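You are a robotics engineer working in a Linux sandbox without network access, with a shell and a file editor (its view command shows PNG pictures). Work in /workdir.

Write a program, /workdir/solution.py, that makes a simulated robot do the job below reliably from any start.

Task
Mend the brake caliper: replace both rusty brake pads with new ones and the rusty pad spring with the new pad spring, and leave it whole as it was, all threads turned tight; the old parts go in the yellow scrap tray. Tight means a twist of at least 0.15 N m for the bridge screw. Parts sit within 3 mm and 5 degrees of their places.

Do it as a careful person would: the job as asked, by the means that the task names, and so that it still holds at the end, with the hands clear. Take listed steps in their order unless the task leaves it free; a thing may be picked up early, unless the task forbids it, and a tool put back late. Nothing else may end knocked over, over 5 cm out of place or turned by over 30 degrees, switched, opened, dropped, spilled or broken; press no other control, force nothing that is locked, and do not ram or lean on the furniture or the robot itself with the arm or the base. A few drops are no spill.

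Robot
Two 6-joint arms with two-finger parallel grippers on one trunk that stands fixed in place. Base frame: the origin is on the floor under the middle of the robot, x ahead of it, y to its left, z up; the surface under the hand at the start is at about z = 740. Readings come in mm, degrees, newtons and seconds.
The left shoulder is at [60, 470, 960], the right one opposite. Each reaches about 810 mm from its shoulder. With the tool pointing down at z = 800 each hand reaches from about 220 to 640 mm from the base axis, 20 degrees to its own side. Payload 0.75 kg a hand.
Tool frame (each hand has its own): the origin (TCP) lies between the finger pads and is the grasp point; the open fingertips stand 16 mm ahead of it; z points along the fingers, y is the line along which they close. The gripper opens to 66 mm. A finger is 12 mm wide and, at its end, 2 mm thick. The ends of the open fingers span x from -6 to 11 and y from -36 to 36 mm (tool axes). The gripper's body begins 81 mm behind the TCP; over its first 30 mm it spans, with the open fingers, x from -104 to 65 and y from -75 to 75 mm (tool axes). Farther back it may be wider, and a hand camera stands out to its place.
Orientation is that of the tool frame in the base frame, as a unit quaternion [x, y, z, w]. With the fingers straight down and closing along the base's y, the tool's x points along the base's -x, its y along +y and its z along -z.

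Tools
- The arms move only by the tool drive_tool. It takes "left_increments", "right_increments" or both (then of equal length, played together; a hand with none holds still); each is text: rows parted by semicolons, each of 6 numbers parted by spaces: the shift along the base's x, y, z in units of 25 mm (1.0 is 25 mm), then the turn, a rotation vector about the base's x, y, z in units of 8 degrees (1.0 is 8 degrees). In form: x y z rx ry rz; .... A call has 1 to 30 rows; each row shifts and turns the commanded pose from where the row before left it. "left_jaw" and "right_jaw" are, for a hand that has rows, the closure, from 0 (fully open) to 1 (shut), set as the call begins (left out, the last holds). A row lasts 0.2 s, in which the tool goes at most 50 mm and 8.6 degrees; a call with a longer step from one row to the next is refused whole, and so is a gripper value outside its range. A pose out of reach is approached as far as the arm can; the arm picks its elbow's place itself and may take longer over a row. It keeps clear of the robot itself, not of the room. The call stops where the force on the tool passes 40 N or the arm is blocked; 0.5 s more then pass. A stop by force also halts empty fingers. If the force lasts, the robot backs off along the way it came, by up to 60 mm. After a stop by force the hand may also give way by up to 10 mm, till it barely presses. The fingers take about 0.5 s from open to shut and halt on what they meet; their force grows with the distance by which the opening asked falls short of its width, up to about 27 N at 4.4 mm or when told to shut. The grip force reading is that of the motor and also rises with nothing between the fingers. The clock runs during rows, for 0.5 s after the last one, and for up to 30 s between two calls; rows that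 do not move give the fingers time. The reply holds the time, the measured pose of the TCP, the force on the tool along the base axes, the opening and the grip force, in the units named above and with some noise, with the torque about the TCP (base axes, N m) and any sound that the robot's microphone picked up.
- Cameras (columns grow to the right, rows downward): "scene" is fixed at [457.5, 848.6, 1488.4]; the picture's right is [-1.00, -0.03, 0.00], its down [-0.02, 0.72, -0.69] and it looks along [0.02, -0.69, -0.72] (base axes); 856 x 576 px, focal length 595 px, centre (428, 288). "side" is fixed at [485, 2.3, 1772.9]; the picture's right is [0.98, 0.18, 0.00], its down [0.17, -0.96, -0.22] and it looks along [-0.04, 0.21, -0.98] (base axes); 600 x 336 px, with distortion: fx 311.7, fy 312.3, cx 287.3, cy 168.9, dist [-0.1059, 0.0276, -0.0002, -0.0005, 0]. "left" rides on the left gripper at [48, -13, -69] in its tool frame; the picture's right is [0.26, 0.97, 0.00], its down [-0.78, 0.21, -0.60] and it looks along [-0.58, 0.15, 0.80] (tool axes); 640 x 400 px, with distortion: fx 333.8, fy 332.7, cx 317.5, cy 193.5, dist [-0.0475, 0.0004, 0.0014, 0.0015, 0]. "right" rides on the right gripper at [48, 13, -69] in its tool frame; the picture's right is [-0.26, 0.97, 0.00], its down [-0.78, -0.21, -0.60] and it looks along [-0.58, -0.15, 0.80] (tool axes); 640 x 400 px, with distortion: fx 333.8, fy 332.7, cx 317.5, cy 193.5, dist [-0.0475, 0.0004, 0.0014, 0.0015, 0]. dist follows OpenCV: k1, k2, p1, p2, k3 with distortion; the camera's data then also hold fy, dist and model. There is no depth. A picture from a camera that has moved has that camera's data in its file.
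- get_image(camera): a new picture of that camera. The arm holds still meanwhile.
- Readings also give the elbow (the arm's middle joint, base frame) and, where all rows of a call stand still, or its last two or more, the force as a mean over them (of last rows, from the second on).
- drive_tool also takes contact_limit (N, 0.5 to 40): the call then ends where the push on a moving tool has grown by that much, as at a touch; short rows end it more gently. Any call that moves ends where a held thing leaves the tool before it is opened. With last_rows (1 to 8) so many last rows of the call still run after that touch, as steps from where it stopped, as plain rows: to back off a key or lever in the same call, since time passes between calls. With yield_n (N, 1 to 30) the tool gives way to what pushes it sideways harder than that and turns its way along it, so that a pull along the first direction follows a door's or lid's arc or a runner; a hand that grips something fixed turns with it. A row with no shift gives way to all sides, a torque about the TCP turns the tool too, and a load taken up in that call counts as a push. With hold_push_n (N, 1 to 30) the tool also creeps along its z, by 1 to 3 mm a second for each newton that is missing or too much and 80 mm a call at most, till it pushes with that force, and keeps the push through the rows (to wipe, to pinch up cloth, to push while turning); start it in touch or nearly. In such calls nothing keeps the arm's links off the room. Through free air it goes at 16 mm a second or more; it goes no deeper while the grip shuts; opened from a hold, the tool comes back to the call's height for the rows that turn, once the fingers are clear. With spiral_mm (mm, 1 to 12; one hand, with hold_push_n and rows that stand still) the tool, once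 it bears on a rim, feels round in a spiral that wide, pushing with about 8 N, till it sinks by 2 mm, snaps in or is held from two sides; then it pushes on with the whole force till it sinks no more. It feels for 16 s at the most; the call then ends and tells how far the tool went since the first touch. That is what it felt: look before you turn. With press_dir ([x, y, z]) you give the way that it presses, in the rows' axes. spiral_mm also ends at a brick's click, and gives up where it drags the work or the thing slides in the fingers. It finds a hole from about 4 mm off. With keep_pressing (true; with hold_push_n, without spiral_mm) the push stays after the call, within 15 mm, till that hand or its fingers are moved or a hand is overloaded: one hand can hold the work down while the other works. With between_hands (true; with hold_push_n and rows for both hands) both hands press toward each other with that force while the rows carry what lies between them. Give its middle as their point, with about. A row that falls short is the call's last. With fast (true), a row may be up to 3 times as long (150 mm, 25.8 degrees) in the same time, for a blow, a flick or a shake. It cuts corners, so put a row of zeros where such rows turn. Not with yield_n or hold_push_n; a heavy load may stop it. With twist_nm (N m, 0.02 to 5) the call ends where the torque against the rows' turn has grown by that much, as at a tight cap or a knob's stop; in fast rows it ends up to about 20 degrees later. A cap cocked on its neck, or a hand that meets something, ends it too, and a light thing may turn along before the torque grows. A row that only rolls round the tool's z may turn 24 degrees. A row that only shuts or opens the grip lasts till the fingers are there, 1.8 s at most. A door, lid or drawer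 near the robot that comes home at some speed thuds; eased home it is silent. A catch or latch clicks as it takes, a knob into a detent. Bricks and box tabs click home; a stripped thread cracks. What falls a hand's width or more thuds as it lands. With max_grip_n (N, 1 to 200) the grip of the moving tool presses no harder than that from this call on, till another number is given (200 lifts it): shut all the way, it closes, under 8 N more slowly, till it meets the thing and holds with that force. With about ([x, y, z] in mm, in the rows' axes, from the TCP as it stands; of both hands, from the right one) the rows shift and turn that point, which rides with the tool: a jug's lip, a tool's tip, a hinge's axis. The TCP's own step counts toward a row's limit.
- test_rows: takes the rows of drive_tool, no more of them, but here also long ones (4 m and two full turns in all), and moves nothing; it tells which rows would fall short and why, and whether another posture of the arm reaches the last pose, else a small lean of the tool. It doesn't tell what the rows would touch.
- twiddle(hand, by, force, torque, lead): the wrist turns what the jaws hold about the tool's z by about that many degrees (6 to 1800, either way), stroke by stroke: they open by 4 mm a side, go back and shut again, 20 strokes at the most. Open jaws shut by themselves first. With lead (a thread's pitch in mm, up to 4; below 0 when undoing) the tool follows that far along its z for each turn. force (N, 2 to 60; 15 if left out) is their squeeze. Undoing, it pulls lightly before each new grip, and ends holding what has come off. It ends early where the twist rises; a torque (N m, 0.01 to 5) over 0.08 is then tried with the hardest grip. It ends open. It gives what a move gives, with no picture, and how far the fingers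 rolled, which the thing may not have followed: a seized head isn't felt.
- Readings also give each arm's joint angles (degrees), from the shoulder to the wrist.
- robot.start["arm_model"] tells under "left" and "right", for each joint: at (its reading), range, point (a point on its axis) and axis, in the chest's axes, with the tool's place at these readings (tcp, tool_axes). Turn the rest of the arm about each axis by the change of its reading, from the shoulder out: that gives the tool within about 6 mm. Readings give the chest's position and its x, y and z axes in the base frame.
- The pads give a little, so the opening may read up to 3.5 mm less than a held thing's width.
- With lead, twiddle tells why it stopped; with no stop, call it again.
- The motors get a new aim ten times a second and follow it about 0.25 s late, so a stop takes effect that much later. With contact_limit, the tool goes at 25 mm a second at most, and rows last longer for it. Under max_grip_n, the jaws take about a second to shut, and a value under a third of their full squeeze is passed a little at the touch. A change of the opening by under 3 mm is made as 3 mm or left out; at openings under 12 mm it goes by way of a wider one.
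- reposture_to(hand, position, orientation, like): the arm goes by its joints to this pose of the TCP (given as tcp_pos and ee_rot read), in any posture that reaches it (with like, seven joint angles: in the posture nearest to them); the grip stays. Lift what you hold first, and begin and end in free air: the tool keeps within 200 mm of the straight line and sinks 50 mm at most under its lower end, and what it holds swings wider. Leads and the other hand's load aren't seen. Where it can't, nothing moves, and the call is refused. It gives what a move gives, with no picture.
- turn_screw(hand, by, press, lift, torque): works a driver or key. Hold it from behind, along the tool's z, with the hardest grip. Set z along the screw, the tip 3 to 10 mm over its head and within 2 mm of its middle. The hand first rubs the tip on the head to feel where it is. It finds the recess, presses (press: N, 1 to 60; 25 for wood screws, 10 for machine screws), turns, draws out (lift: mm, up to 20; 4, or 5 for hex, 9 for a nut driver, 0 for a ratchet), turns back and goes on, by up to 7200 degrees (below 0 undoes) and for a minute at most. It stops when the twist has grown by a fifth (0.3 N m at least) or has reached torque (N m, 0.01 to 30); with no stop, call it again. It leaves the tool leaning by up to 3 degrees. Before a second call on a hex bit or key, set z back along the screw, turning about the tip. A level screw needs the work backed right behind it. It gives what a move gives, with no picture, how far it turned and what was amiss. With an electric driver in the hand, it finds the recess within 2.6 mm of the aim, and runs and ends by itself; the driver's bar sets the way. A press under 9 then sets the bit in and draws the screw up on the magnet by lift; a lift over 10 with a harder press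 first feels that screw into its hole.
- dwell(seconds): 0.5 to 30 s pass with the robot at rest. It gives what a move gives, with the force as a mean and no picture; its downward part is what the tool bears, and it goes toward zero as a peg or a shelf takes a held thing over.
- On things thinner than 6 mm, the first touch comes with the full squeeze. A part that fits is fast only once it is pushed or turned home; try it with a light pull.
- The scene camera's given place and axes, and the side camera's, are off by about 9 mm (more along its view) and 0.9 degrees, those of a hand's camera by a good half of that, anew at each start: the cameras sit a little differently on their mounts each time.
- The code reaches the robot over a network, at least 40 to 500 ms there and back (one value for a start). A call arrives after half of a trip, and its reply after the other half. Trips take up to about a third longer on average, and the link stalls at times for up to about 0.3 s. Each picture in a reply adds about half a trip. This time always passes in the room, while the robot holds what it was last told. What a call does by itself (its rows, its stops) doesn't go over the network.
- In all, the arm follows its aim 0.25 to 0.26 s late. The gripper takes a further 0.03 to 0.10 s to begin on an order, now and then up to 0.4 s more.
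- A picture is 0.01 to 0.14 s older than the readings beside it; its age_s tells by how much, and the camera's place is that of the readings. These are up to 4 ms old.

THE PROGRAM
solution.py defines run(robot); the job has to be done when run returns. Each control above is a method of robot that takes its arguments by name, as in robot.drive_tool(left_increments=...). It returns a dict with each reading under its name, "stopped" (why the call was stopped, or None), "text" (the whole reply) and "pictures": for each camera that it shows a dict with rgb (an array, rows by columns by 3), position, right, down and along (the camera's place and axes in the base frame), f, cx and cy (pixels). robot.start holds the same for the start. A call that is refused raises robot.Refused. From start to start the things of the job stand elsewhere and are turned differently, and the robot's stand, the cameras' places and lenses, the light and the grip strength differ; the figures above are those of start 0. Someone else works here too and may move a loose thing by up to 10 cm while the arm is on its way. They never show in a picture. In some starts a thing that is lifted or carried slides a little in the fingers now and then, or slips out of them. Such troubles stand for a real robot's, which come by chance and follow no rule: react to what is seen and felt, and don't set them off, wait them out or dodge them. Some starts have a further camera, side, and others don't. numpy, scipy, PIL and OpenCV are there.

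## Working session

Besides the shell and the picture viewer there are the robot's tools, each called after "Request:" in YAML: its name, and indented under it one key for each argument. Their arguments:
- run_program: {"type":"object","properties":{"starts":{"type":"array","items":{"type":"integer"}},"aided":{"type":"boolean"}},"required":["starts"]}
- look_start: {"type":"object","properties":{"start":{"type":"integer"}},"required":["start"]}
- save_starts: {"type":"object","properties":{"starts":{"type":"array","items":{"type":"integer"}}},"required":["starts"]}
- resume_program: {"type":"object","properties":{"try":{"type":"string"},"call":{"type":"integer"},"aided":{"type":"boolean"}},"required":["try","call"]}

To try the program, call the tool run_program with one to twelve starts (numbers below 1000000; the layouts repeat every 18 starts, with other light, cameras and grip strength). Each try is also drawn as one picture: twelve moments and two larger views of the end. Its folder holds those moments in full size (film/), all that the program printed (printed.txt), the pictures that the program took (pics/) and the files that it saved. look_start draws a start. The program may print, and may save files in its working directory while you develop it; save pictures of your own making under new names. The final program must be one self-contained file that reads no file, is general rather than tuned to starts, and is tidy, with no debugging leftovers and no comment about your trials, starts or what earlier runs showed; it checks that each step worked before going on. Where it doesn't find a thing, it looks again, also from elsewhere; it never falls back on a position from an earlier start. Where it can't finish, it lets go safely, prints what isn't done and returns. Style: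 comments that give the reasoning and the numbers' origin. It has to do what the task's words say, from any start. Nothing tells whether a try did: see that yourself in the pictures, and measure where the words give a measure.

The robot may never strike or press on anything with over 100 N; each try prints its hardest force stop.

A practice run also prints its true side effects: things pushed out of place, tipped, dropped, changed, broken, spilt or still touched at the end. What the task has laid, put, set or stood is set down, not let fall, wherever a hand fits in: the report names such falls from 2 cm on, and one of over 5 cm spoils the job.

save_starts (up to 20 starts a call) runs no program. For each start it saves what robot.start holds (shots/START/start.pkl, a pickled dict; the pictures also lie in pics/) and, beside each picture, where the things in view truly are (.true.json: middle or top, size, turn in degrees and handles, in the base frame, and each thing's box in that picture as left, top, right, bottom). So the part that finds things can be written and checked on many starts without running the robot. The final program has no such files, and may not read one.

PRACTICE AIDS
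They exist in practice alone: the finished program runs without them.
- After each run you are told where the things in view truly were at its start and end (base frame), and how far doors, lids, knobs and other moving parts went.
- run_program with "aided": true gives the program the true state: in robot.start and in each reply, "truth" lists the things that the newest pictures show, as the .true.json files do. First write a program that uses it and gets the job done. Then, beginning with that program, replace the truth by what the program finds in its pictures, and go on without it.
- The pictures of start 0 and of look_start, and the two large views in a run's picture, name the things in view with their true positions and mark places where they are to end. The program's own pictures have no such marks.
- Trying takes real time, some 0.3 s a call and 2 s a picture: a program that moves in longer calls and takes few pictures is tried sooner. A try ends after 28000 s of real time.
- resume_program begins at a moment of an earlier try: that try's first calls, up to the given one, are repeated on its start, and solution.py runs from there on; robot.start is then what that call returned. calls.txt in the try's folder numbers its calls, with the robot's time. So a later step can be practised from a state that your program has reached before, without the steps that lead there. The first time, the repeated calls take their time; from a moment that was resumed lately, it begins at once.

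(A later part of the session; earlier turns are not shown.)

```bash
cd /workdir && cat src/d_see.py
```

```text
# ---------------------------------------------------------------------------------------------
# Pictures, and fitting shapes to them.
# ---------------------------------------------------------------------------------------------

def camera_pose(data):
    axes = np.array([data["right"], data["down"], data["along"]], float).T
    return pose(data["position"], Rotation.from_matrix(axes).as_matrix())


def on_plane(camera, rays, height):
    """Where sight lines meet a level plane."""
    rays = rays @ camera[:3, :3].T
    return camera[:3, 3] + rays * (height - camera[2, 3]) / np.minimum(rays[..., 2:], -1e-3)


def over_bench(points):
    return (points[..., 0] > 250) & (points[..., 0] < 850) & (abs(points[..., 1]) < 680)


class Lens:
    def __init__(self, data):
        self.size = np.array(np.shape(data["rgb"])[1::-1])
        self.focal = np.array([data["f"], data.get("fy", data["f"])], float)
        self.centre = np.array([data["cx"], data["cy"]], float)
        self.dist = np.array(data.get("dist", np.zeros(5)), float)

    def _bend(self, flat):
        k1, k2, p1, p2, k3 = self.dist
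        x, y = flat[..., 0], flat[..., 1]
        r2 = np.minimum(x * x + y * y, 2.2)
        gain = 1 + r2 * (k1 + r2 * (k2 + r2 * k3))
        return np.stack([x * gain + 2 * p1 * x * y + p2 * (r2 + 2 * x * x),
                         y * gain + 2 * p2 * x * y + p1 * (r2 + 2 * y * y)], -1)

    def pixels(self, points):
        """Where points given in the camera's own axes show."""
        flat = points[..., :2] / np.maximum(points[..., 2:], 5.)
        return self._bend(np.clip(flat, -4, 4)) * self.focal + self.centre

    def rays(self, pixels):
        """Sight lines through pixels, in the camera's own axes and of depth 1."""
        aim = (np.asarray(pixels, float) - self.centre) / self.focal
        flat = aim.copy()
        for _ in range(5):
            flat += aim - self._bend(flat)
        return np.concatenate([flat, np.ones_like(flat[..., :1])], -1)

    def shows(self, pixels, margin=3):
        return ((pixels >= margin) & (pixels <= self.size - 1 - margin)).all(-1)


class Picture(Lens):
    """A picture, and for each paint a map of how likely each pixel is to show it."""

    def __init__(self, data, cast=None):
        super().__init__(data)
        self.rgb, self.given, self.lens = np.asarray(data["rgb"], np.float32), camera_pose(data), Lens(data)
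        self.grid = np.stack(np.meshgrid(np.arange(2, self.size[0], 4), np.arange(2, self.size[1], 4)), -1)
        self.cast = cast
        features = self._colour_features()
        odds = np.zeros((STEEL + 1, *self.rgb.shape[:2]), np.float32)
        for paint, mean, deviation in PAINTS:
            miss = (((features - np.float32(mean)) / np.float32(deviation)) ** 2).sum(2)
            odds[paint] = (1 + miss / 6) ** -4.5 / np.prod(deviation)
        self.paint = odds / odds.sum(0)
        # Bright steel shines from dark grey to white, but always about 0.09 bluer than the bench.
        tint = cv2.GaussianBlur(features[..., 2], (0, 0), .9)
        self.paint[STEEL] = self.paint[GREY] * np.clip(np.minimum(tint - .03, .24 - tint) / .035, 0, 1)

    def _colour_features(self):
        """Log brightness, red-green and blue-yellow, all relative to the bench's grey."""
        logs = np.log(self.rgb[2::4, 2::4] + 10)
        light = logs.mean(2)
        grey = (np.ptp(logs, axis=2) < .33) & (light >= np.percentile(light, 95) - .45)
        if self.cast is None:
            bench = grey & over_bench(on_plane(self.given, self.rays(self.grid), BENCH))
            self.cast = np.median((logs - light[..., None])[bench], axis=0) if bench.any() else np.zeros(3)
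        white = self.cast + (np.median(light[grey]) if grey.sum() > 100 else np.log(180))
        logs = np.log(cv2.GaussianBlur(self.rgb, (0, 0), .7) + 10) - np.float32(white - .05)
        red, green, blue = np.moveaxis(logs, 2, 0)
        return np.dstack([(red + green + blue) / 3, red - green, blue - (red + green) / 2])

    def uncovered(self, camera, things):
        """For every fourth pixel, whether none of the things shows there."""
        depth = first_hit(camera, self.rays(self.grid.reshape(-1, 2)), things)[0]
        return np.isinf(depth).reshape(self.grid.shape[:2])


def sample(image, pixels):
    pixels = pixels.astype(np.float32)
    return cv2.remap(image, pixels[..., 0], pixels[..., 1], cv2.INTER_LINEAR,
                     borderMode=cv2.BORDER_REPLICATE)


def first_hit(camera, rays, things):
    """Depth and paint of the nearest thing along sight lines; the bench counts as grey."""
    depth, paint = np.full(len(rays), np.inf), np.full(len(rays), GREY)
    for shape, place in things:
        local = inv(place) @ camera
        turned_rays = rays @ local[:3, :3].T
        off = norm(np.cross(unit(turned_rays), shape.middle - local[:3, 3]), axis=1)
        near = np.flatnonzero(off < shape.radius)
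        if len(near):
            reach, colour = shape.hit(local[:3, 3], turned_rays[near])
            paint[near] = np.where(reach < depth[near], colour, paint[near])
            depth[near] = np.minimum(depth[near], reach)
    return depth, paint


class Outline:
    """The points where some things' silhouettes should part two paints in a picture."""

    def __init__(self, picture, camera, things, others=(), margin=3, most=420, side=2.5):
        parts = []
        for shape, place in things:
            facing = shape.planes @ np.r_[carry(inv(place), camera[:3, 3]), 1] > 0
            rim = facing[shape.faces[:, 0]] != facing[shape.faces[:, 1]]
            outward = shape.planes[shape.faces[rim], :3].sum(1)
            parts.append((carry(place, shape.spots[rim]), shape.steps[rim] @ place[:3, :3].T,
                          outward @ place[:3, :3].T, shape.spot_paint[rim], shape.trust[rim]))
        points, steps, outward, paint, trust = (np.concatenate(x) for x in zip(*parts))
        view = inv(camera)
        local = carry(view, points)
        pixels = picture.pixels(local)
        along = picture.pixels(carry(view, points + .1 * steps)) - pixels
        length = 10 * norm(along, axis=1) * picture.shows(pixels, margin) * (local[:, 2] > 15)
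        # One point for about every 3 px of outline, so that near and far edges count alike.
        marks = np.cumsum(length) // max(3., length.sum() / (2 * most))
        keep = np.flatnonzero(np.diff(marks, prepend=0) > 0)
        points, outward, paint, trust, local, pixels, along = (
            x[keep] for x in (points, outward, paint, trust, local, pixels, along))
        normals = unit(along[:, ::-1] * (1, -1))
        out = picture.pixels(carry(view, points + .01 * outward)) - pixels
        normals *= np.where((out * normals).sum(1) < 0, -1, 1)[:, None]
        probes = np.vstack([pixels + k * normals for k in (-.5, -side, .7, side)])
        depth, seen = first_hit(camera, picture.rays(probes), [*things, *others])
        depth, seen = depth.reshape(4, -1), seen.reshape(4, -1)
        keep = ((depth[0] > local[:, 2] - 2.5) & (seen[0] == paint) & (seen[1] == paint)
                & (seen[2] == seen[3]) & (seen[3] != paint))
        self.points, self.pixels, self.normals = points[keep], pixels[keep], normals[keep]
        self.inner, self.outer, self.trust = paint[keep], seen[3][keep], trust[keep]
        self.picture, self.view = picture, view

    def slopes(self, about):
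        """Pixels of travel of each point for each of the six numbers of a change."""
        moved = [carry(self.view @ motion(.01 * change, about), self.points) for change in np.eye(6)]
        return np.moveaxis(self.picture.pixels(np.array(moved)) - self.pixels, 0, 2) * 100

    def edges(self, reach):
        """Along each normal: offsets of colour steps, and how well each suits the two paints."""
        offsets = np.arange(-reach - 3, reach + 3.1, .5)
        line = self.pixels[:, None] + offsets[:, None] * self.normals[:, None]
        along = self.normals[:, None, ::-1] * (1, -1)
        colours = sum(sample(self.picture.rgb, line + k * along) for k in (-1, 0, 1)) / 3
        lead = np.zeros(line.shape[:2])
        for paint in set(self.inner) | set(self.outer):
            sign = 1. * (self.inner == paint) - .5 * (self.outer == paint)
            lead += sign[:, None] * sample(self.picture.paint[paint], line)
        count = len(offsets) - 12
        suits = sum(lead[:, k:k + count] - lead[:, 12 - k:12 - k + count] for k in (0, 1, 2, 3)) / 4
        slope = sum(colours[:, 6 + k:6 + k + count] - colours[:, 6 - k:6 - k + count] for k in (1, 2))
        slope = norm(slope, axis=2)
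        before, here, after = slope[:, :-2], slope[:, 1:-1], slope[:, 2:]
        peak = (here > before) & (here >= after) & self.picture.shows(line[:, 7:-7], 2)
        fine = .25 * (before - after) / np.minimum(before - 2 * here + after, -1e-6)
        worth = np.clip(suits[:, 1:-1], 0, 1) * (here / slope.max(1, keepdims=True).clip(12)) ** .5
        return offsets[7:-7] + np.clip(fine, -.25, .25), peak * worth


class Fit:
    """A fitted motion of the things (base frame), its covariance and how much outline agreed."""

    def __init__(self, step, covariance=None, count=0, share=0.):
        self.step, self.covariance, self.count, self.share = step, covariance, count, share

    def good(self, count=40, share=.6):
        return self.count >= count and self.share >= share


def contrast(line, paints, free, pixels, side):
    """For trial places of an outline's points: how well they part their paints, summed."""
    score, valid = 0, True
    for sign in (-1, 1):
        x, y = np.moveaxis(np.rint(pixels + sign * side * line.normals).astype(int), -1, 0)
        valid &= free[(y // 4 + 1).clip(0, free.shape[0] - 1), (x // 4 + 1).clip(0, free.shape[1] - 1)]
        x, y = x.clip(0, paints.shape[2] - 1), y.clip(0, paints.shape[1] - 1)
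        score = score - sign * (paints[line.inner, y, x] - .5 * paints[line.outer, y, x])
    return (score * valid).sum(-1)


def blurred(paints, blur):
    return np.array([cv2.GaussianBlur(paint, (0, 0), blur) for paint in paints])


def rough_search(picture, camera, things, others, covariance, about):
    """A change within the covariance under which the outline parts the right paints best."""
    line = Outline(picture, camera, things, margin=-70, most=200, side=4)
    if len(line.points) < 10:
        return np.zeros(6)
    free, chance = np.pad(picture.uncovered(camera, others), 1), np.random.default_rng(0)
    slopes, root = line.slopes(about), np.linalg.cholesky(covariance)
    mean, scatter = np.zeros(6), 1.3 * np.eye(6)
    for blur, counts in ((4, (3000, 1000)), (2.5, (600, 600)), (1.5, (400, 400))):
        paints = blurred(picture.paint, blur)
        for count in counts:
            draws = mean + chance.standard_normal((count, 6)) @ scatter.T
            pixels = line.pixels + np.tensordot(draws @ root.T, slopes, (1, 2))
            score = contrast(line, paints, free, pixels, blur + 1) - .4 * (draws ** 2).sum(1)
            best = draws[np.argsort(-score)[:25]]
            mean = best[:10].mean(0)
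            scatter = np.linalg.cholesky(np.cov(best.T) + .1 * scatter @ scatter.T)
    return root @ best[0]


def fit(picture, camera, things, others, covariance, about, search=False):
    """Moves `things` as one, within the covariance (about a point), onto their outline."""
    stiffness, change = np.linalg.inv(covariance), np.zeros(6)
    if search:
        change = rough_search(picture, camera, things, others, covariance, about)
    for reach, widths in ((12, (6, 5, 4, 3, 2.5)), (6, (3, 2.2, 1.6, 1.2)), (4, (1.2, .9, .7, .7))):
        step = motion(change, about)
        line = Outline(picture, camera, [(shape, step @ place) for shape, place in things], others)
        if len(line.points) < 8:
            return Fit(np.eye(4))
        offsets, worth = line.edges(reach)
        slopes = (line.normals[:, :, None] * line.slopes(about + change[:3])).sum(1)
        more = np.zeros(6)
        for width in widths:
            miss = offsets - (slopes @ more)[:, None]
            odds = worth * np.exp(-.5 * (miss / width) ** 2)
            total = odds.sum(1)
            aim = (odds * offsets).sum(1) / (total + 1e-9)
            # Neighbouring points share their errors: about eight of them count as one.
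            weight = line.trust * total / (total + .12) / (8 * (.7 * width) ** 2)
            known = stiffness + slopes.T @ (weight[:, None] * slopes)
            more = np.linalg.solve(known, slopes.T @ (weight * aim) - stiffness @ change)
        change = change + more
    agreed = ((abs(offsets - (slopes @ more)[:, None]) < 1.2) & (worth > .2)).any(1)
    return Fit(motion(change, about), np.linalg.inv(known), int(agreed.sum()),
               float(np.average(agreed, weights=line.trust)))



def patches(picture, camera, paint, height, size, free):
    """Points on a level plane where a paint gathers over about `size` mm, the strongest first."""
    points = np.stack(np.meshgrid(np.arange(250, 850, 4.), np.arange(-680, 680, 4.), [height]), -1)[:, :, 0]
    local = carry(inv(camera), points)
    pixels = picture.pixels(local)
    shown = picture.paint[paint] * cv2.resize(np.float32(free), tuple(picture.size))
    seen = sample(cv2.GaussianBlur(shown, (0, 0), 1), pixels) * picture.shows(pixels) * (local[..., 2] > 30)
    gathered = cv2.GaussianBlur(np.float32(seen), (0, 0), size / 12)
    peaks = (gathered == cv2.dilate(gathered, np.ones((9, 9)))) & (gathered > max(.04, .2 * gathered.max()))
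    return points[peaks][np.argsort(-gathered[peaks])]


def hunt(picture, camera, shape, paint, rests, others):
    """Places on the bench where the shape, in one of its resting poses, fits; the best first."""
    free = picture.uncovered(camera, others)
    marked = np.vstack([solid.points for solid in shape.solids if solid.paint == paint])
    size = np.ptp(marked, axis=0).prod() ** (1 / 3)
    steps = np.linspace(-1, 1, 15) * (8 + .3 * size)
    shifts = np.array([[x, y] for x in steps for y in steps])
    height = carry(rests[0], marked.mean(0))[2]
    paints, trials = blurred(picture.paint, 1.5), []
    for point in patches(picture, camera, paint, height, size, free)[:6]:
        for rest in rests:
            place = shifted(rest, (point - carry(rest, marked.mean(0))) * (1, 1, 0))
            line = Outline(picture, camera, [(shape, place)], margin=-40, most=100, side=2)
            if len(line.points) >= 12:
                pixels = line.pixels + np.tensordot(shifts, line.slopes(point)[..., :2], (1, 2))
                score = contrast(line, paints, np.pad(free, 1), pixels, 2.5) / (len(line.points) + 10)
                trials.append((score.max(), shifted(place, np.r_[shifts[score.argmax()], 0])))
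    found = []
    for _, place in sorted(trials, key=lambda trial: -trial[0])[:4]:
        about = carry(place, shape.middle)
        result = fit(picture, camera, [(shape, place)], others, spread((6, 6, 4), (1, 1, 8)), about)
        if result.good(14, .6):
            found.append((result.share - 3 / result.count, result.step @ place))
    return sorted(found, key=lambda entry: -entry[0])
```

```bash
cd /workdir && cat src/e_arm.py src/f_cell.py
```

```text
# ---------------------------------------------------------------------------------------------
# The arms. Joint angles here: azimuth, upper arm from upright, elbow bend, forearm roll, wrist
# bend, tool roll. All zero is the arm stretched straight up.
# ---------------------------------------------------------------------------------------------

DOWN = np.diag([-1., 1, -1])        # fingers straight down, closing along the base's y
TIP = np.array([3., 0, 16])         # between the fingertips, in the tool's axes
FULL_GAP = 66.
# The ranges of robot.start["arm_model"] in these angles, less a margin for sag. The elbow keeps
# 17 degrees of bend, since a stretched arm cannot correct its reach.
LOWEST = np.array([-170, -85, 17, -165, 12, -168.])
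HIGHEST = np.array([170, 80.3, 160, 165, 121, 168.])
# Half of the band in which each joint's friction holds it still, from reversing small steps.
FRICTION = np.array([.15, .8, .42, .15, .2, .15])
# Where the middle of that band lies, since the arm sags, and by how much this may differ.
SAG, SAG_RANGE = np.array([[0, -.8, -.55, 0, 0, 0], [.3, .9, .8, .4, .5, .4]])
PARKED = np.array([0, -20, 115, 0, 85, 0.])
STILL = "0 0 0 0 0 0"


class Trouble(Exception):
    """A step did not work."""


class Stuck(Trouble):
    """A part does not follow a light pull."""


class Lost(Trouble):
    """A thing is not where it was believed to be."""

    def __init__(self, thing, how):
        super().__init__("the %s %s" % (thing.name, how))
        self.thing = thing


class Arm:
    """One arm: its kinematics, its calibration and moves that land where they are meant to."""

    def __init__(self, robot, side):
        self.robot, self.side = robot, side
        model = robot.start["arm_model"][side]
        points = np.array(model["point"])
        self.shoulder = points[1] + np.round(robot.start["chest position"])
        self.links = [norm(b - a) for a, b in
                      ((points[1], points[3]), (points[3], points[5]), (points[5], model["tcp"]))]
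        self.sag, self.held, self.adrift, self.touching, self.rows_played = SAG, None, True, False, 0
        self.base = None
        self.joints = self.aim = self.inverse(self.reading(robot.start))
        self.note(robot.start)
        self.mount = inv(self.reading(robot.start)) @ camera_pose(robot.start["pictures"][side])
        # Joint offsets (6), shoulder shift (3), sag of shoulder and elbow (2), camera mount (6),
        # and what is left over near the posture of the last picture (6).
        self.errors, self.seen_at = np.zeros(23), self.joints

    def reading(self, reply):
        return pose(reply[self.side + "_tcp_pos"],
                    Rotation.from_quat(reply[self.side + "_ee_rot"]).as_matrix())

    def chain(self, q):
        """Elbow, wrist and the tool's pose, as the motors would report them."""
        base = rot_z(q[0])
        upper, fore = base @ rot_y(q[1]), base @ rot_y(q[1] + q[2])
        tool = fore @ rot_z(q[3]) @ rot_y(q[4]) @ rot_z(q[5])
        elbow = self.shoulder + self.links[0] * upper[:, 2]
        wrist = elbow + self.links[1] * fore[:, 2]
        return elbow, wrist, pose(wrist + self.links[2] * tool[:, 2], tool)

    def forward(self, q):
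        return self.chain(q)[2]

    def inverse(self, tools):
        """Joints for one or many reported poses, elbow up; beyond reach it comes out straight."""
        upper, fore, hand = self.links
        wrist = tools[..., :3, 3] - hand * tools[..., :3, 2] - self.shoulder
        far = norm(wrist, axis=-1)
        rise, inner, bend = np.arccos(np.clip(
            [wrist[..., 2] / far, (far ** 2 + upper ** 2 - fore ** 2) / (2 * upper * far),
             (far ** 2 - upper ** 2 - fore ** 2) / (2 * upper * fore)], -1, 1))
        azimuth, pitch = np.arctan2(wrist[..., 1], wrist[..., 0]), rise - inner + bend
        ca, sa, cp, sp = np.cos(azimuth), np.sin(azimuth), np.cos(pitch), np.sin(pitch)
        forearm = np.array([[ca * cp, sa * cp, -sp], [-sa, ca, 0 * ca], [ca * sp, sa * sp, cp]])
        m = np.einsum("ij...,...jk->ik...", forearm, tools[..., :3, :3])
        return np.degrees(np.stack([azimuth, rise - inner, bend, np.arctan2(m[1, 2], m[0, 2]),
                                    np.arccos(np.clip(m[2, 2], -1, 1)), np.arctan2(m[2, 1], -m[2, 0])], -1))

    def rough_joints(self, tools):
        return self.inverse(shifted(tools, -self.errors[6:9])) - self.errors[:6]

    def strain(self, tools):
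        """How ill poses suit the arm: its aim scatters as it stretches and as the hand leans."""
        q = self.rough_joints(tools)
        lean = np.degrees(np.arccos(np.clip(-tools[..., 2, 2], -1, 1)))
        spare = np.minimum(q - LOWEST, HIGHEST - q).min(-1)
        cost = (np.clip(50 - q[..., 2], 0, None) / 11) ** 2 + (lean / 22) ** 2 + (q[..., 5] / 200) ** 2
        return np.where(spare > 3, cost + np.clip(7 - spare, 0, None) ** 2 / 4, np.inf)

    def nearness(self, q):
        return np.exp(-.5 * np.sum(((q - self.seen_at) / (15, 15, 25, 25, 25, 80)) ** 2))

    def place(self, q=None):
        """The true pose of the tool at these joint readings."""
        q, errors = self.joints if q is None else q, self.errors
        bent = q + errors[:6]
        bent[1:3] += errors[9:11] * (np.sin(np.radians([q[1], q[1] + q[2]])) - (.75, 1))
        tool = shifted(self.forward(bent), errors[6:9])
        return motion(errors[17:] * self.nearness(q), tool[:3, 3]) @ tool

    def camera(self, tool=None):
        return (self.place() if tool is None else tool) @ motion(self.errors[11:17], TIP) @ self.mount

    def joints_for(self, tool):
        """The readings at which the tool truly has this pose; None if the arm cannot take it."""
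        q = self.rough_joints(tool)
        for _ in range(2):
            q = self.inverse(tool @ inv(self.place(q)) @ self.forward(q))
        return q if np.all((q >= LOWEST) & (q <= HIGHEST)) else None

    def note(self, reply):
        self.reply = reply
        self.gap = reply[self.side + "_finger_gap"]
        self.joints = self.inverse(self.reading(reply))

    def anchor(self):
        """Rows are steps from the robot's own command; this sets that command to a known pose.

        A stop moves the command, and over many rows it creeps by some millimetres."""
        aim, self.rows_played = self.forward(self.aim), 0
        try:
            self.note(self.robot.reposture_to(
                hand=self.side, position=aim[:3, 3].tolist(), like=self.reply[self.side + "_joint angles"],
                orientation=Rotation.from_matrix(aim[:3, :3]).as_quat().tolist()))
            self.adrift = bool(self.reply["stopped"])
        except self.robot.Refused:
            self.adrift = True

    def drive(self, aims, jaw=None, rest=0):
        """Plays joint aims, one a row. Returns the reason if the robot stopped the call."""
        if self.adrift or (self.rows_played > 36 and not self.touching):
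            self.anchor()
        poses, rows = [self.forward(q) for q in (self.aim, *aims)], []
        for a, b in zip(poses, poses[1:]):
            row = change_between(a, b) / (25, 25, 25, 8, 8, 8)
            parts = int(max(norm(row[:3]) / 1.95, norm(row[3:]) / 1.07)) + 1
            rows += [" ".join("%.6f" % x for x in row / parts)] * parts
        rows += [STILL] * rest
        self.rows_played += len(rows)
        options = {} if jaw is None else {self.side + "_jaw": float(np.clip(jaw, 0, 1))}
        for first in range(0, len(rows), 30):
            options[self.side + "_increments"] = ";".join(rows[first:first + 30])
            reply = self.robot.drive_tool(**options)
            self.note(reply)
            stopped = reply["stopped"] or ("out of reach" in reply["text"] and "out of reach")
            if stopped:
                self.aim = self.joints + self.sag
                self.anchor()
                if self.held and "left the tool" in stopped:
                    raise Lost(self.held, "slipped out of the fingers")
                return stopped
        if len(aims):
            self.aim = aims[-1]

    def follow(self, path, touching=False, rest=0):
        """Moves the joints along a path, the aims leading each joint by its sag and friction."""
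        lead, band = self.aim - self.joints, 1.3 * FRICTION
        if not (self.touching or self.adrift):
            self.sag = np.clip(self.sag, lead - band, lead + band).clip(SAG - SAG_RANGE, SAG + SAG_RANGE)
        aims, slack, last = [], np.clip(lead - self.sag, -band, band), self.joints
        for q in path:
            step = q - last
            wanted = np.sign(step) * np.maximum(FRICTION, np.sign(step) * slack)
            slack = slack + (wanted - slack) * np.clip(abs(step) / .08, 0, 1)
            aims.append(q + self.sag + slack)
            last = q
        self.touching = touching
        return self.drive(aims, rest=rest)

    def path_through(self, poses):
        path = [self.joints_for(tool) for tool in poses]
        if any(q is None for q in path):
            raise Trouble("the %s arm cannot reach %s" % (self.side, poses[-1][:3, 3].round()))
        return path

    def glide(self, target, pace=8., touching=False):
        """Goes straight to a pose, in rows of `pace` mm and at most half as many degrees."""
        start = self.place()
        change = change_between(start, target)
        count = int(max(norm(change[:3]), 2 * norm(change[3:])) / pace) + 1
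        poses = [motion(change * (k + 1) / count, start[:3, 3]) @ start for k in range(count)]
        return self.follow(self.path_through(poses), touching)

    def miss(self, target, point=TIP):
        """How far a point of the tool is from where the target pose puts it, and the turn left."""
        tool = self.place()
        return change_between(tool, target, carry(tool, point))

    def settle(self, target, sideways=1., upright=1.5, point=TIP, tries=6):
        """Nudges the tool in free air until it is at the pose; friction leaves it short at first."""
        for _ in range(tries):
            miss, tool = self.miss(target, point), self.place()
            if norm(miss[:2]) < sideways and abs(miss[2]) < upright and norm(miss[3:]) < 1.2:
                return True
            miss[3:] *= norm(miss[3:]) > 1
            self.glide(motion(miss, carry(tool, point)) @ tool, 10)
        return False

    def lower(self, target, enough=1.5, point=TIP, presses=(1, 4, 7)):
        """Sinks to a pose against light contact, and tells how far above it the tool stays.

        The arm gives about 2 mm for each newton, so aiming 7 mm too deep is still a light push."""
        for press in presses:
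            self.glide(raised(target, -press), 3, touching=True)
            high = -self.miss(target, point)[2]
            if high < enough:
                break
        return high

    def open_to(self, gap):
        self.drive([], jaw=1 - gap / FULL_GAP, rest=2)

    def shut(self):
        self.drive([], jaw=1, rest=4)


# ---------------------------------------------------------------------------------------------
# What the program believes about the work cell, and how pictures correct it.
# ---------------------------------------------------------------------------------------------

# Deviations of Arm.errors before any picture: the task's figures for the joints and the camera's
# mount, and what such a model leaves unexplained (0.4 mm, 0.15 degrees).
ARM_DOUBT = np.r_[1.2, 1.2, 1.5, 3, 3, 3, 4, 4, 3, .7, .7, 6, 4, 6, .4, .4, .4, .4, .4, .4, .15, .15, .15]
SURE = spread(.05, .05)


def standing(mm, degrees):
    """The doubt about a thing that rests on a level surface."""
    return spread((mm, mm, .3), (.2, .2, degrees))


class Thing:
    """A shape on a base: a fixture, another part, a hand, or (None) the bench.

    `local` is its pose in the base's axes, None while unknown; `errors` corrects that pose."""

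    def __init__(self, name, shape, paint=None, rests=()):
        self.name, self.shape, self.paint, self.rests = name, shape, paint, rests
        self.base = self.local = self.last = None
        self.errors = np.zeros(6)

    def place(self):
        local = self.local @ motion(self.errors)
        return self.base.place() @ local if self.base else local

    def on(self, base):
        return inv(base.place()) @ self.place()

    def known(self):
        return self.local is not None and (not isinstance(self.base, Thing) or self.base.known())

    def lineage(self):
        """Itself and all that carries it."""
        chain = [self]
        while chain[-1].base:
            chain.append(chain[-1].base)
        return chain


class Cell:
    """A Kalman filter over both arms' errors and the poses of all things."""

    def __init__(self, robot, things):
        self.robot, self.things = robot, things
        self.arms = [Arm(robot, side) for side in ("left", "right")]
        for arm in self.arms:
            arm.fingers = Thing("fingers", None)
            arm.fingers.base, arm.fingers.local = arm, np.eye(4)
        members = [*self.arms, *things, *(arm.fingers for arm in self.arms)]
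        ends = np.cumsum([len(member.errors) for member in members])
        self.state, self.doubt = np.zeros(ends[-1]), np.zeros((ends[-1], ends[-1]))
        for member, end in zip(members, ends):
            member.span = np.arange(end - len(member.errors), end)
            member.errors = self.state[member.span[0]:end]
        for arm in self.arms:
            self.doubt[arm.span, arm.span] = ARM_DOUBT ** 2
        self.casts = {name: Picture(data).cast for name, data in robot.start["pictures"].items()}

    def put(self, thing, base, local, doubt):
        """Starts the belief about a thing afresh; the doubt is about its own axes."""
        thing.base, thing.local, thing.errors[:] = base, local, 0
        self.doubt[thing.span] = self.doubt[:, thing.span] = 0
        self.doubt[np.ix_(thing.span, thing.span)] = doubt

    def widen(self, thing, doubt):
        self.doubt[np.ix_(thing.span, thing.span)] += doubt

    def forget(self, thing):
        """Gives up the belief about a thing, all but where it was last."""
        if thing.known():
            thing.last = thing.place()[:3, 3]
        for arm in self.arms:
            arm.held = None if arm.held is thing else arm.held
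        self.put(thing, None, None, SURE)

    def riders(self, thing):
        return [other for other in self.things if other.known() and thing in other.lineage()]

    def scenery(self, arm=None, without=()):
        """All that is known to be there, with the arm's own fingers."""
        if arm:
            arm.fingers.shape = finger_shape(round(arm.gap, 1))
        return [(thing.shape, thing.place()) for thing in self.things + ([arm.fingers] if arm else [])
                if thing.known() and thing not in without]

    def picture(self, camera):
        return Picture(self.robot.get_image(camera=camera)["pictures"][camera], self.casts[camera])

    def snap(self, arm):
        """A picture from the hand; the arm's left-over error is carried on to this posture."""
        picture = self.picture(arm.side)
        arm.joints = arm.inverse(picture.given @ inv(arm.mount))
        kept, local = arm.nearness(arm.joints) * .95, arm.span[-6:]
        self.state[local] *= kept
        self.doubt[local] *= kept
        self.doubt[:, local] *= kept
        self.doubt[local, local] += (1 - kept ** 2) * ARM_DOUBT[-6:] ** 2
        arm.seen_at = arm.joints
        return picture

    def learn(self, picture, arm, thing, along=(), count=30, share=.6):
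        """Fits a thing's outline, with that of the things `along`, and corrects the state by it.

        Returns False, and changes nothing, if the picture does not show it about there."""
        others = [] if thing is arm.fingers else self.scenery(arm, (thing, *along))
        camera, place = arm.camera(), thing.place()
        about = carry(place, thing.shape.middle)
        slopes = np.zeros((6, len(self.state)))
        for k in np.unique(np.concatenate([member.span for member in (arm, *thing.lineage())])):
            self.state[k] += .01
            slopes[:, k] = 100 * change_between(place, camera @ inv(arm.camera()) @ thing.place(), about)
            self.state[k] -= .01
        expected = slopes @ self.doubt @ slopes.T + spread(.1, .05)
        unsure = np.sqrt(np.trace(expected[:3, :3])) * picture.focal[0] / norm(about - camera[:3, 3])
        result = fit(picture, camera, [(each.shape, each.place()) for each in (thing, *along)], others,
                     expected, about, search=unsure > 6)
        change = change_between(np.eye(4), result.step, about)
        if not result.good(count, share) or change @ np.linalg.solve(expected, change) > 60:
            return False
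        gain = self.doubt @ slopes.T @ np.linalg.inv(expected)
        self.state += gain @ change
        self.doubt -= gain @ (expected - result.covariance) @ gain.T
        return True

    def learn_fingers(self, picture, arm):
        """The fingers' outline tells how the camera sits on its mount."""
        arm.fingers.shape = finger_shape(round(arm.gap, 1))
        return self.learn(picture, arm, arm.fingers)
```

```bash
cd /workdir && cat src/g_move.py src/h_hand.py
```

```text
# ---------------------------------------------------------------------------------------------
# Getting about without touching anything, and looking at things.
# ---------------------------------------------------------------------------------------------

STAND = (stand_shape(), pose((0, 0, BENCH)))
# Bench points to look at in turn when a thing has to be searched for all over.
LOOKOUTS = [(x, y) for x in (400, 600) for y in (-130, 130, -390, 390)]


def cheapest(costs, allowed, most=300):
    """The lowest finite cost in an array whose index passes a test, and that index."""
    for flat in np.argsort(costs, axis=None)[:most]:
        index = np.unravel_index(flat, costs.shape)
        if np.isfinite(costs[index]) and allowed(*index):
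            return costs[index], index
    return np.inf, None


def leaning(arm, point, lean, yaw):
    """The fingertips at a point, the hand leaning back toward its shoulder, then turned about it."""
    out = unit((point - arm.shoulder) * (1, 1, 0))
    axes = turn(np.cross(out, EZ) * lean) @ rot_z(np.degrees(np.arctan2(out[1], out[0]))) @ DOWN
    return turned(pose(point - axes @ TIP, axes), EZ * yaw, point)


def sweep(start, goal, pace):
    """Joints along the even way from start to goal; a pace of 6 is about 50 mm a row."""
    count = int(abs(goal - start) @ (1.2, 1.2, 1, 1, 1, .8) / pace) + 1
    return [start + (goal - start) * (k + 1) / count for k in range(count)]


class Mover(Cell):
    def __init__(self, robot, things):
        super().__init__(robot, things)
        self.busy, self.album = None, []
        self.floor = BENCH + 120    # until all is found the hands stay above everything on the bench

    def gaps(self, points, obstacles):
        """How far each point is from the bench, the stand and the obstacles (60 if farther)."""
        gaps = np.minimum(points[:, 2] - self.floor, 60.)
        for shape, place in (STAND, *obstacles):
            local = carry(inv(place), points)
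            near = norm(local - shape.middle, axis=1) < shape.radius + 60
            if near.any():
                gaps[near] = np.minimum(gaps[near], shape.clearance(local[near]))
        return gaps

    def room(self, tool, gap, obstacles, close_work=False):
        """The least distance between the hand and anything else.

        For close work it is counted beyond a margin that grows from 0 at the tips to 7 mm."""
        hand = hand_shape(round(gap))
        points = np.vstack([hand.corners, hand.spots[::5]])
        margin = np.clip((TIP[2] - points[:, 2] - 8) / 5, 0, 7) * close_work
        least = (self.gaps(carry(tool, points), obstacles) - margin).min()
        for shape, place in obstacles:
            corners = carry(inv(tool) @ place, shape.corners[::3])
            corners = corners[corners[:, 2] < -50]
            least = min(least, hand.clearance(corners).min(initial=60) - 7 * close_work)
        return least

    def use(self, arm):
        """Only one arm is over the bench at a time."""
        if self.busy not in (None, arm):
            self.go(self.busy, PARKED)
        self.busy = arm

    def go(self, arm, goal):
        """Goes to joint angles, over as high an arch as the things in between call for."""
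        load = self.riders(arm.held) if arm.held else []
        obstacles = self.scenery(without=load)
        cargo = np.vstack([[TIP], *(carry(thing.on(arm), thing.shape.corners) for thing in load)])

        def room(q):
            tool = arm.place(q)
            return min(self.room(tool, arm.gap, obstacles), self.gaps(carry(tool, cargo), obstacles).min())

        start, pace = arm.joints, 4 if load else 6
        needed, best = min(20, room(start) - 3, room(goal) - 3), (-np.inf,)
        for lift in (0, 4, 8, 13, 20, 30):
            # Raising the upper arm lifts the hand, and the wrist makes up for its tilt.
            high = [np.clip(q + (0, -lift, 0, 0, lift, 0), LOWEST, HIGHEST) for q in (start, goal)]
            path = sweep(start, high[0], 3) + sweep(*high, pace) + sweep(high[1], goal, 3)
            best = max(best, (min(room(q) for q in path), -lift, path if lift else path[1:-1]))
            if best[0] >= needed:
                break
        if best[0] < min(needed, 6):
            raise Trouble("the %s arm has no free way" % arm.side)
        stopped = arm.follow(best[2])
        if stopped:
            raise Trouble("the %s arm was stopped on its way: %s" % (arm.side, stopped))

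    def travel(self, arm, tool):
        self.use(arm)
        self.go(arm, arm.path_through([tool])[0])

    def view(self, point, distance, bearing=0, arms=None):
        """Takes a hand to where its camera sees a point from about this bearing, unhidden.

        Returns that arm, or None if there is no such place."""
        arms = arms or [arm for arm in self.arms if arm.held] or self.arms
        obstacles = self.scenery(without=[arm.held for arm in self.arms])
        rolls, leans = np.arange(-140, 141, 20), (0, 12, 24, 36)
        # The fingers fill the picture's lower half, so the point is put 12 degrees above its middle.
        sight = distance * unit(np.array([.05, -.22, 1]))

        def viewpoint(arm, lean, roll):
            axes = pose(rotation=leaning(arm, point, lean, 0)[:3, :3] @ rot_z(-roll))
            return shifted(axes, point - carry(arm.camera(axes), sight))

        def allowed(a, *index):
            tool = tools[(a, *index)]
            hidden = first_hit(arms[a].camera(tool), sight[None], obstacles)[0][0] < 1 - 45 / distance
            return not hidden and self.room(tool, arms[a].gap, obstacles) > (60 if arms[a].held else 25) - 1

        tools = np.array([[[viewpoint(arm, lean, roll) for roll in rolls] for lean in leans] for arm in arms])
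        costs = np.array([arm.strain(each) / 3 + 2 * (arm is not self.busy) for arm, each in zip(arms, tools)])
        _, index = cheapest(costs + ((rolls - bearing) / 35) ** 2, allowed)
        if index is None:
            return None
        arm = arms[index[0]]
        self.travel(arm, tools[index])
        return arm

    def inspect(self, thing, distance, bearing=0, arms=None, along=()):
        """Looks at a thing with a hand's camera. Returns whether it is there."""
        top = carry(thing.place(), np.vstack([thing.shape.corners, thing.shape.middle]))
        for farther in (1, 1.25, 1.55):
            arm = self.view(np.r_[top[-1, :2], top[:, 2].max()], distance * farther, bearing, arms)
            if arm:
                break
        else:
            return False
        picture = self.snap(arm)
        seen = self.learn(picture, arm, thing, along)
        if distance >= 200 and not arm.held:
            self.album.append((picture.paint[GREY] - picture.paint[STEEL] > .6, picture.lens, arm.camera()))
        return seen

    def lookouts(self, last):
        """Pictures to search in, with the camera's pose, what may hide things, and the error (mm)."""
        if last is not None:
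            for bearing in (-60, 60):
                yield from self.lookout(last, 300, bearing)
        for name in sorted(set(self.casts) - {"left", "right"}):
            if self.busy and not self.busy.held:
                self.go(self.busy, PARKED)
            picture = self.picture(name)
            yield picture, picture.given, [STAND, *self.scenery()], 20
        for bearing in (0, 80, -80):
            for spot in LOOKOUTS:
                yield from self.lookout(spot, 380, bearing)

    def lookout(self, spot, distance, bearing):
        arm = self.view(np.r_[spot[:2], BENCH], distance, bearing)
        if arm:
            picture = self.snap(arm)
            yield picture, arm.camera(), [STAND, *self.scenery(arm)], 15

    def find(self, thing, fitted=(), tries=30):
        """Searches the bench for a thing, and confirms it from nearer by.

        `fitted` lists the parts that sit in it, each with its place there."""
        self.forget(thing)
        for part, local in fitted:
            self.put(part, thing, local, SURE)
        whole = joined((thing.shape, np.eye(4)), *((part.shape, local) for part, local in fitted))
        for _, (picture, camera, others, error) in zip(range(tries), self.lookouts(thing.last)):
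            for _, place in hunt(picture, camera, whole, thing.paint, thing.rests, others)[:1]:
                self.put(thing, None, level(place, thing.rests), upright_doubt(place, error, 3))
                if self.inspect(thing, 200 + 1.2 * whole.radius, along=[part for part, _ in fitted]):
                    return True
                self.forget(thing)
        return False

    def bare(self, points):
        """For each point, whether some earlier picture showed plain bench there."""
        seen = np.zeros(len(points), bool)
        for grey, lens, camera in self.album:
            local = carry(inv(camera), points)
            pixels = lens.pixels(local)
            shown = lens.shows(pixels) & (local[:, 2] > 50)
            seen[shown] |= grey[tuple(np.int32(pixels[shown].T[::-1]))]
        return seen


def level(place, rests):
    """The resting pose nearest to a fitted one, at its spot and heading."""
    rest = max(rests, key=lambda each: each[2, :3] @ place[2, :3])
    return pose(np.r_[place[:2, 3], rest[2, 3]], rot_z(yaw_of(place @ inv(rest))) @ rest[:3, :3])


def upright_doubt(place, mm, degrees):
    """The doubt about a thing on the bench, in its own axes, whichever of its sides is up."""
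    axes = np.kron(np.eye(2), place[:3, :3])
    return axes.T @ standing(mm, degrees) @ axes


# ---------------------------------------------------------------------------------------------
# Picking parts up and setting them down.
# ---------------------------------------------------------------------------------------------

def pinches(point, axis, width, play, extra=0., slant=0):
    """Grips that close along an axis at a point of a part, at every lean about that axis.

    Each is the tool's pose in the part's axes, the opening it reads, the opening to come with,
    and an added cost. A fingertip that leans, or slants to the other one's side, reaches lower
    with one corner, so it grips higher."""
    grips = []
    for closing in (axis, -axis):
        for lean in range(-45, 46, 5):
            along = turn(closing * lean) @ -EZ
            axes = turn(np.cross(axis, EZ) * slant) @ np.array([np.cross(closing, along), closing, along]).T
            tips = np.add(point, EZ * (4 * abs(axes[2, 0]) + .4 * (width + play) * abs(axes[2, 1])))
            grips.append((pose(tips - axes @ TIP, axes), width, width + play, extra))
    return grips


class Part(Thing):
    """A thing to be carried. `draw` is how far it has to rise to be out of the caliper.

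    `makeshifts` are crooked grips, good enough to fetch it out of a corner."""

    def __init__(self, name, shape, paint, rests, grips, draw, makeshifts=()):
        super().__init__(name, shape, paint, rests)
        self.proper, self.makeshifts, self.draw = grips, makeshifts, draw
        self.offer(grips)

    def offer(self, grips):
        self.grips, self.widths, self.openings, self.extras = (np.array(x) for x in zip(*grips))


def held_doubt(local, mm, degrees):
    """The doubt about a held part: between flat fingers it can only slide and swing."""
    to_part = np.kron(np.eye(2), local[:3, :3].T) @ lever(local[:3, 3] - TIP)
    return to_part @ spread((mm, .25, mm), (.4, degrees, .4)) @ to_part.T


class Handler(Mover):
    RELAY = 5.      # what setting a part down on the way and gripping it anew counts, in strain

    def strains(self, part, places, lift):
        """For each arm, place and grip: the worst strain of coming, gripping and lifting."""
        tools = places[:, None] @ part.grips
        return part.extras + np.array([np.max([arm.strain(tools), arm.strain(raised(tools, lift)),
                                               arm.strain(backed(tools, 40))], axis=0) for arm in self.arms])

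    def clear(self, part, place, grip):
        """Whether there is room for the hand; a makeshift grip does with 3 mm less margin."""
        others, tool = self.scenery(without=self.riders(part)), place @ part.grips[grip]
        return all(self.room(backed(tool, back), part.openings[grip], others, True)
                   > -3 * (grip >= len(part.proper)) for back in (0, 30))

    def add_makeshifts(self, part):
        """Offers, beside the proper grips, the few least crooked ones that work where the part lies."""
        part.offer([*part.proper, *part.makeshifts])
        here, count = part.place(), len(part.proper)
        costs = self.strains(part, here[None], self.lift_of(part)).min(0)[0, count:]
        usable = (k for k in np.argsort(costs) if np.isfinite(costs[k]) and self.clear(part, here, count + k))
        part.offer([*part.proper, *(part.makeshifts[k] for _, k in zip(range(6), usable))])

    def bench_places(self, part):
        """Poses on bare bench that leave 20 mm free all round the part."""
        xs, ys = np.arange(240, 700, 5.), np.arange(-540, 540, 5.)
        ground = np.stack(np.meshgrid(xs, ys, [BENCH], indexing="ij"), -1).reshape(-1, 3)
        others = self.scenery(without=self.riders(part))
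        free = np.min([self.gaps(ground + EZ * height, others) - height for height in (2, 14)], axis=0) > -.1
        places = np.array([pose((x, y, part.rests[0][2, 3]), rot_z(yaw)) for x in range(320, 621, 25)
                           for y in range(-450, 451, 25) for yaw in range(0, 360, 20)])
        points = places[:, :2, :3] @ part.shape.spots[::10].T + places[:, :2, 3:]
        cells = np.int32((points[:, 0] - xs[0]) / 5), np.int32((points[:, 1] - ys[0]) / 5)
        for usable in (free & self.bare(ground), free):
            margin = 5 * cv2.distanceTransform(np.uint8(usable).reshape(len(xs), -1), cv2.DIST_L2, 3)
            fitting = margin[cells].min(1) > 20
            if fitting.sum() > 100:
                break
        return places[fitting]

    def plan(self, part, places, lift, care=1., extra=0.):
        """The cost of bringing a part to one of these places, and the arm and grip to begin with.

        The last item is None, or a pose on the bench where the part has to be gripped anew."""
        here, grips = part.place(), range(len(part.grips))
        take = self.strains(part, here[None], self.lift_of(part))
        take[..., [not (np.isfinite(take[..., g]).any() and self.clear(part, here, g)) for g in grips]] = np.inf
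        leave = care * self.strains(part, places, lift) + np.reshape(extra, (-1, 1))
        leave[..., len(part.proper):] = np.inf
        direct, index = cheapest(take + leave, lambda a, p, g: self.clear(part, places[p], g))
        best = (direct, self.arms[index[0]], index[2], None) if index else (np.inf, None, None, None)
        if direct > self.RELAY + 1:
            finish = np.array([[cheapest(row[:, g], lambda p: self.clear(part, places[p], g), 4)[0]
                                for g in grips] for row in leave])
            spots = self.bench_places(part)
            between = self.strains(part, spots, 25) / 2
            legs = take + between, between + finish[:, None]
            way = norm(spots[:, :3, 3] - here[:3, 3], axis=1) + norm(spots[:, :3, 3] - places[0, :3, 3], axis=1)
            totals = sum(leg.min((0, 2)) for leg in legs) + way / 600 + self.RELAY

            # These totals leave out whether the hand has room, so they only bound the cost from below.
            for s in np.argsort(totals)[:80]:
                if totals[s] >= best[0] - .3:
                    break
                (first, index), (second, _) = (
                    cheapest(leg[:, s], lambda a, g: self.clear(part, spots[s], g), 12) for leg in legs)
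                total = first + second + way[s] / 600 + self.RELAY
                if total < best[0]:
                    best = total, self.arms[index[0]], index[1], spots[s]
        return best

    def lift_of(self, part):
        """How far a part has to rise to be free; the rack's slots are 16 mm deep."""
        return part.draw if part.base is self.caliper else 30

    def check_place(self, arm, part):
        """Corrects the belief from where the hand is now; someone may have moved the part."""
        picture = self.snap(arm)
        if part.base:
            self.learn(picture, arm, part.base)
        if not self.learn(picture, arm, part, count=20) and part.base is not self.caliper:
            raise Lost(part, "is not where it was")

    def pick(self, arm, part, grip):
        def tool(back=0):
            return backed(part.place() @ part.grips[grip], back)

        self.use(arm)
        arm.open_to(part.openings[grip])
        for back in (90, 40):
            if arm.joints_for(tool(back)) is not None:
                self.travel(arm, tool(back))
                self.check_place(arm, part)
        arm.glide(tool(16), 6)
        arm.settle(tool(16), 1.2, 2)
        self.check_place(arm, part)
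        arm.glide(tool(), 3)
        arm.settle(tool(), 1.5, 1, tries=3)
        arm.shut()
        if not part.widths[grip] - 2.2 < arm.gap < .4 * part.widths[grip] + .6 * part.openings[grip]:
            arm.open_to(part.openings[grip])
            arm.glide(backed(arm.place(), 40))
            raise Lost(part, "was not between the fingers")
        # Shutting centres the part and squares it to the fingers; in their plane it stays put.
        nominal, lift = inv(part.grips[grip]), self.lift_of(part)
        rest = part.base, part.on(part.base) if part.base else part.place()
        local = motion(change_between(nominal, part.on(arm), TIP) * (1, 0, 1, 0, 1, 0), TIP) @ nominal
        self.put(part, arm, local, held_doubt(local, 1, 1.2))
        arm.held, arm.grip = part, grip
        gripped = arm.place()
        if arm.glide(raised(gripped, lift), 4) or not arm.settle(raised(gripped, lift), 4, 4, tries=3):
            arm.lower(gripped)
            self.release(arm, *rest, spread(1.5, 2))
            raise Stuck("the %s does not come free" % part.name)
        self.check_hold(arm)

    def check_hold(self, arm, over=None):
        """Makes sure the part is still held, and sees whether it has slid in the fingers."""
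        part = arm.held
        if arm.gap < part.widths[arm.grip] - 3:
            raise Lost(part, "slipped out of the fingers")
        picture = self.snap(arm)
        if over:
            self.learn(picture, arm, over)
        if not self.learn(picture, arm, part, count=15, share=.65):
            self.widen(part, held_doubt(part.on(arm), 3, 6))
            self.learn(picture, arm, part, count=15, share=.55)

    def carrying(self, arm, place):
        """The tool's pose that brings the held part to a place."""
        return place @ inv(arm.held.on(arm))

    def release(self, arm, base, local, doubt):
        part, arm.held = arm.held, None
        self.put(part, base, local, doubt)
        arm.follow([arm.joints])    # takes the push off, lest the hand jump as it opens
        arm.open_to(part.openings[arm.grip])
        arm.glide(backed(arm.place(), 20), 4)
        arm.glide(backed(arm.place(), 20), 6)

    def set_down(self, arm, base, local):
        """Stands the held part on the bench or on a base, feeling for the surface."""
        def tool(height):
            return self.carrying(arm, raised(base.place() @ local if base else local, height))

        self.travel(arm, tool(25))
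        self.check_hold(arm, base)
        arm.glide(tool(10), 4)
        arm.settle(tool(10), 3, 2.5, tries=3)
        for depth in (4, 8, 12, 16):
            arm.glide(tool(-depth), 2.5, touching=True)
            if -arm.miss(tool(-depth))[2] > 3.5:
                break
        reached = arm.held.on(base) if base else arm.held.place()
        self.release(arm, base, level(reached, [local]), standing(2, 2))
```

```bash
cd /workdir && cat src/i_screw.py
```

```text
# ---------------------------------------------------------------------------------------------
# Turning the screws. At the caliper the arms cannot stand the long hex key upright, but the top
# of each head is six-sided, and fingertips on its flats give about 0.2 N m before they slip.
# ---------------------------------------------------------------------------------------------

TIGHT = .15         # N m, from the task


class Spinner:
    """One hand at one screw, turning about the screw's axis stroke by stroke."""

    OPEN = 24.      # leaves 5 mm on each side of the head

    def __init__(self, job, screw):
        self.job, self.screw, self.flats = job, screw, None
        yaws, point = np.arange(-160, 161, 5), screw.place()[:3, 3] + EZ * 10
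        choices = []
        for arm in job.arms:
            for lean in (0, 10, 15, 20, 25, 30, 35):
                tools = np.array([leaning(arm, point, lean, yaw) for yaw in yaws])
                bad = yaws[np.isinf(arm.strain(tools)) | (arm.rough_joints(tools)[:, 2] < 26)]
                low, high = max([-165, *bad[bad <= 0]]) + 5, min([165, *bad[bad >= 0]]) - 5
                if high - low >= 60:
                    choices.append((high - low - 3 * lean, arm, lean, low, high))
        if not choices:
            raise Trouble("no hand can turn the " + screw.name)
        _, self.arm, self.lean, self.low, self.high = max(choices, key=lambda choice: choice[0])
        self.middle = (self.low + self.high) / 2
        job.use(self.arm)
        self.arm.open_to(self.OPEN)
        for yaw, back in ((self.low / 4, 70), (self.high / 4, 35)):
            self.yaw = yaw
            if self.arm.joints_for(backed(self.tool(yaw), back)) is not None:
                job.travel(self.arm, backed(self.tool(yaw), back))
                job.learn(job.snap(self.arm), self.arm, job.caliper, [job.bridge])

    def rise(self):
        """How far the head stands above its seat."""
        return self.screw.on(self.job.caliper)[2, 3] - HEAD_SEAT

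    def tool(self, yaw, press=0):
        """A deep grip, just clear of the bridge, holds best; but the head's lowest 3 mm are round,
        so for a hard twist the fingertips stay above them (`flats` then says by how much more)."""
        if self.flats is None:
            height = max(1.5, 2.3 + .04 * self.lean - self.rise())
        else:
            height = 4.4 + .03 * self.lean + self.flats
        return leaning(self.arm, self.screw.place()[:3, 3] + EZ * (height - press), self.lean, yaw)

    def swing(self, yaw, pace=7.5, press=0, touching=False):
        """Returns whether the hand got there unstopped."""
        yaws = np.linspace(self.yaw, yaw, int(abs(yaw - self.yaw) / pace) + 2)[1:]
        path = self.arm.path_through([self.tool(each, press) for each in yaws])
        stopped = self.arm.follow(path, touching, 2 * touching)
        self.yaw = yaws[norm(path - self.arm.joints, axis=1).argmin()] if stopped else yaw
        return not stopped

    def come_down(self):
        self.arm.glide(backed(self.tool(self.yaw), 12), 6)
        self.arm.settle(backed(self.tool(self.yaw), 12), 1.5, 3, tries=3)
        self.arm.glide(self.tool(self.yaw), 3)

    def leave(self):
        self.arm.glide(backed(self.tool(self.yaw), 25), 5)

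    def look(self):
        """Measures the head's height. Returns whether it stands upright about where believed."""
        picture = self.job.snap(self.arm)
        self.job.learn(picture, self.arm, self.job.caliper, [self.job.bridge])
        self.job.widen(self.screw, spread((.1, .1, .7), .1))
        return self.job.learn(picture, self.arm, self.screw, count=12, share=.6)

    def holding(self):
        """The head reads 10.5 across its flats and 12 across its corners."""
        return 9.5 < self.arm.gap < 13.5

    def grip(self, yaw):
        if self.swing(yaw):
            self.arm.settle(self.tool(yaw), 1.5, 1)
            self.arm.shut()
        return self.holding()

    def let_go(self, held):
        """After a grip that missed or slid off, the hand finds the head anew."""
        self.arm.open_to(self.OPEN)
        if not held:
            self.leave()
            self.look()
            self.come_down()
        return held

    def turn(self, yaw, pace, press=0):
        return self.swing(yaw, pace, press, True) and self.holding()

    def hard_arc(self, attempt):
        """The ends of a slow stroke on the flats; its place and height change with each attempt."""
        self.flats = (0, -.6, .6)[attempt % 3]
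        half = min(36, self.high - self.middle)
        middle = np.clip(self.middle + (0, 20, -20, 40)[attempt % 4], self.low + half, self.high - half)
        return middle - half, middle + half

    def spin(self, sense):
        """Light strokes for about a turn, then a look at the head; sense 1 undoes."""
        self.flats, span = None, self.high - self.low
        first, last = (self.low, self.high)[::sense]
        for _ in range(int(np.ceil(300 / span))):
            # The thread takes only under a light push; aiming 4 mm too deep gives about 2 N.
            press = 4 * (sense < 0 and self.rise() > SCREW_FREE - 1.2)
            if self.let_go(self.grip(first) and self.turn(last, 7.5, press)):
                rise = np.clip(self.rise() + sense * PITCH * span / 360, 0, SCREW_FREE)
                self.screw.local = raised(self.screw.local, rise - self.rise())
        self.swing(self.middle)
        self.look()

    def lifts_out(self):
        """A light pull: a screw that has left its thread comes up with the hand."""
        if not self.grip(self.middle):
            return self.let_go(False)
        low = self.arm.place()
        held = not self.arm.glide(raised(low, 10), 3, touching=True) and self.holding()
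        rose = self.arm.place()[2, 3] - low[2, 3]
        self.arm.glide(low if held else self.arm.place(), 3, touching=True)
        return self.let_go(held) and rose > 5

    def undo(self):
        self.come_down()
        self.look()
        for attempt in range(20):
            if self.rise() < 1.2:
                first, last = self.hard_arc(attempt)
                self.let_go(self.grip(first) and self.turn(last, 2.5))
            self.spin(1)
            if self.rise() > SCREW_FREE - 1.2 and self.lifts_out():
                return self.leave()
        raise Trouble("the %s does not come out of its thread" % self.screw.name)

    def centre(self):
        """A screw that came down on its bush's rim leans; a pinch from two sides rights it."""
        self.flats = 0
        self.arm.open_to(32)
        self.come_down()
        for _ in range(4):
            seen = 0
            for yaw in (self.middle - 45, self.middle + 45):
                self.grip(np.clip(yaw, self.low, self.high))
                self.arm.open_to(32)
                seen += self.look()
            if seen == 2 and self.rise() < SCREW_FREE + 1.3:
                return self.leave()
        raise Trouble("the %s does not drop into its hole" % self.screw.name)

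    def twists(self, yaws):
        """Turns on in steps, and after each reads the twist about the screw off the wrist."""
        readings = []
        for yaw in yaws:
            if not self.swing(yaw, 3.1, touching=True):
                break
            moment = self.arm.reply[self.arm.side + "_moment"]
            readings.append(-self.arm.place()[:3, 2] @ moment / np.cos(np.radians(self.lean)))
        return readings

    def force_on(self, attempt):
        """Turns the head until the fingers ride over its corners. Returns the twist that took.

        A dry run with open fingers shows the wrist's own friction. Single readings scatter by
        0.03 N m, so four in a row are averaged."""
        last, first = self.hard_arc(attempt)
        self.swing(first)
        idle = self.twists(np.linspace(first, last, 7)[1:])
        loaded = self.twists(np.linspace(first, last, 13)[1:]) if self.grip(first) else []
        if not self.let_go(self.holding() and len(idle) == 6 and len(loaded) == 12):
            return 0.
        return np.convolve(loaded, np.ones(4) / 4, "valid").max() - np.mean(idle)

    def tighten(self):
        """Returns whether the twist was confirmed; each hard stroke adds a little to it."""
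        self.come_down()
        self.look()
        twists = []
        for attempt in range(24):
            if not twists or twists[-1] < TIGHT / 2:
                self.spin(-1)
            if self.rise() < 1:
                twists.append(self.force_on(attempt))
            confirmed = sum(twist > TIGHT + .01 for twist in twists) >= 3
            if confirmed or len(twists) == 10:
                self.leave()
                print("  the %s took up to %.2f N m" % (self.screw.name, max(twists)))
                return confirmed
        raise Trouble("the %s does not go down its thread" % self.screw.name)
```

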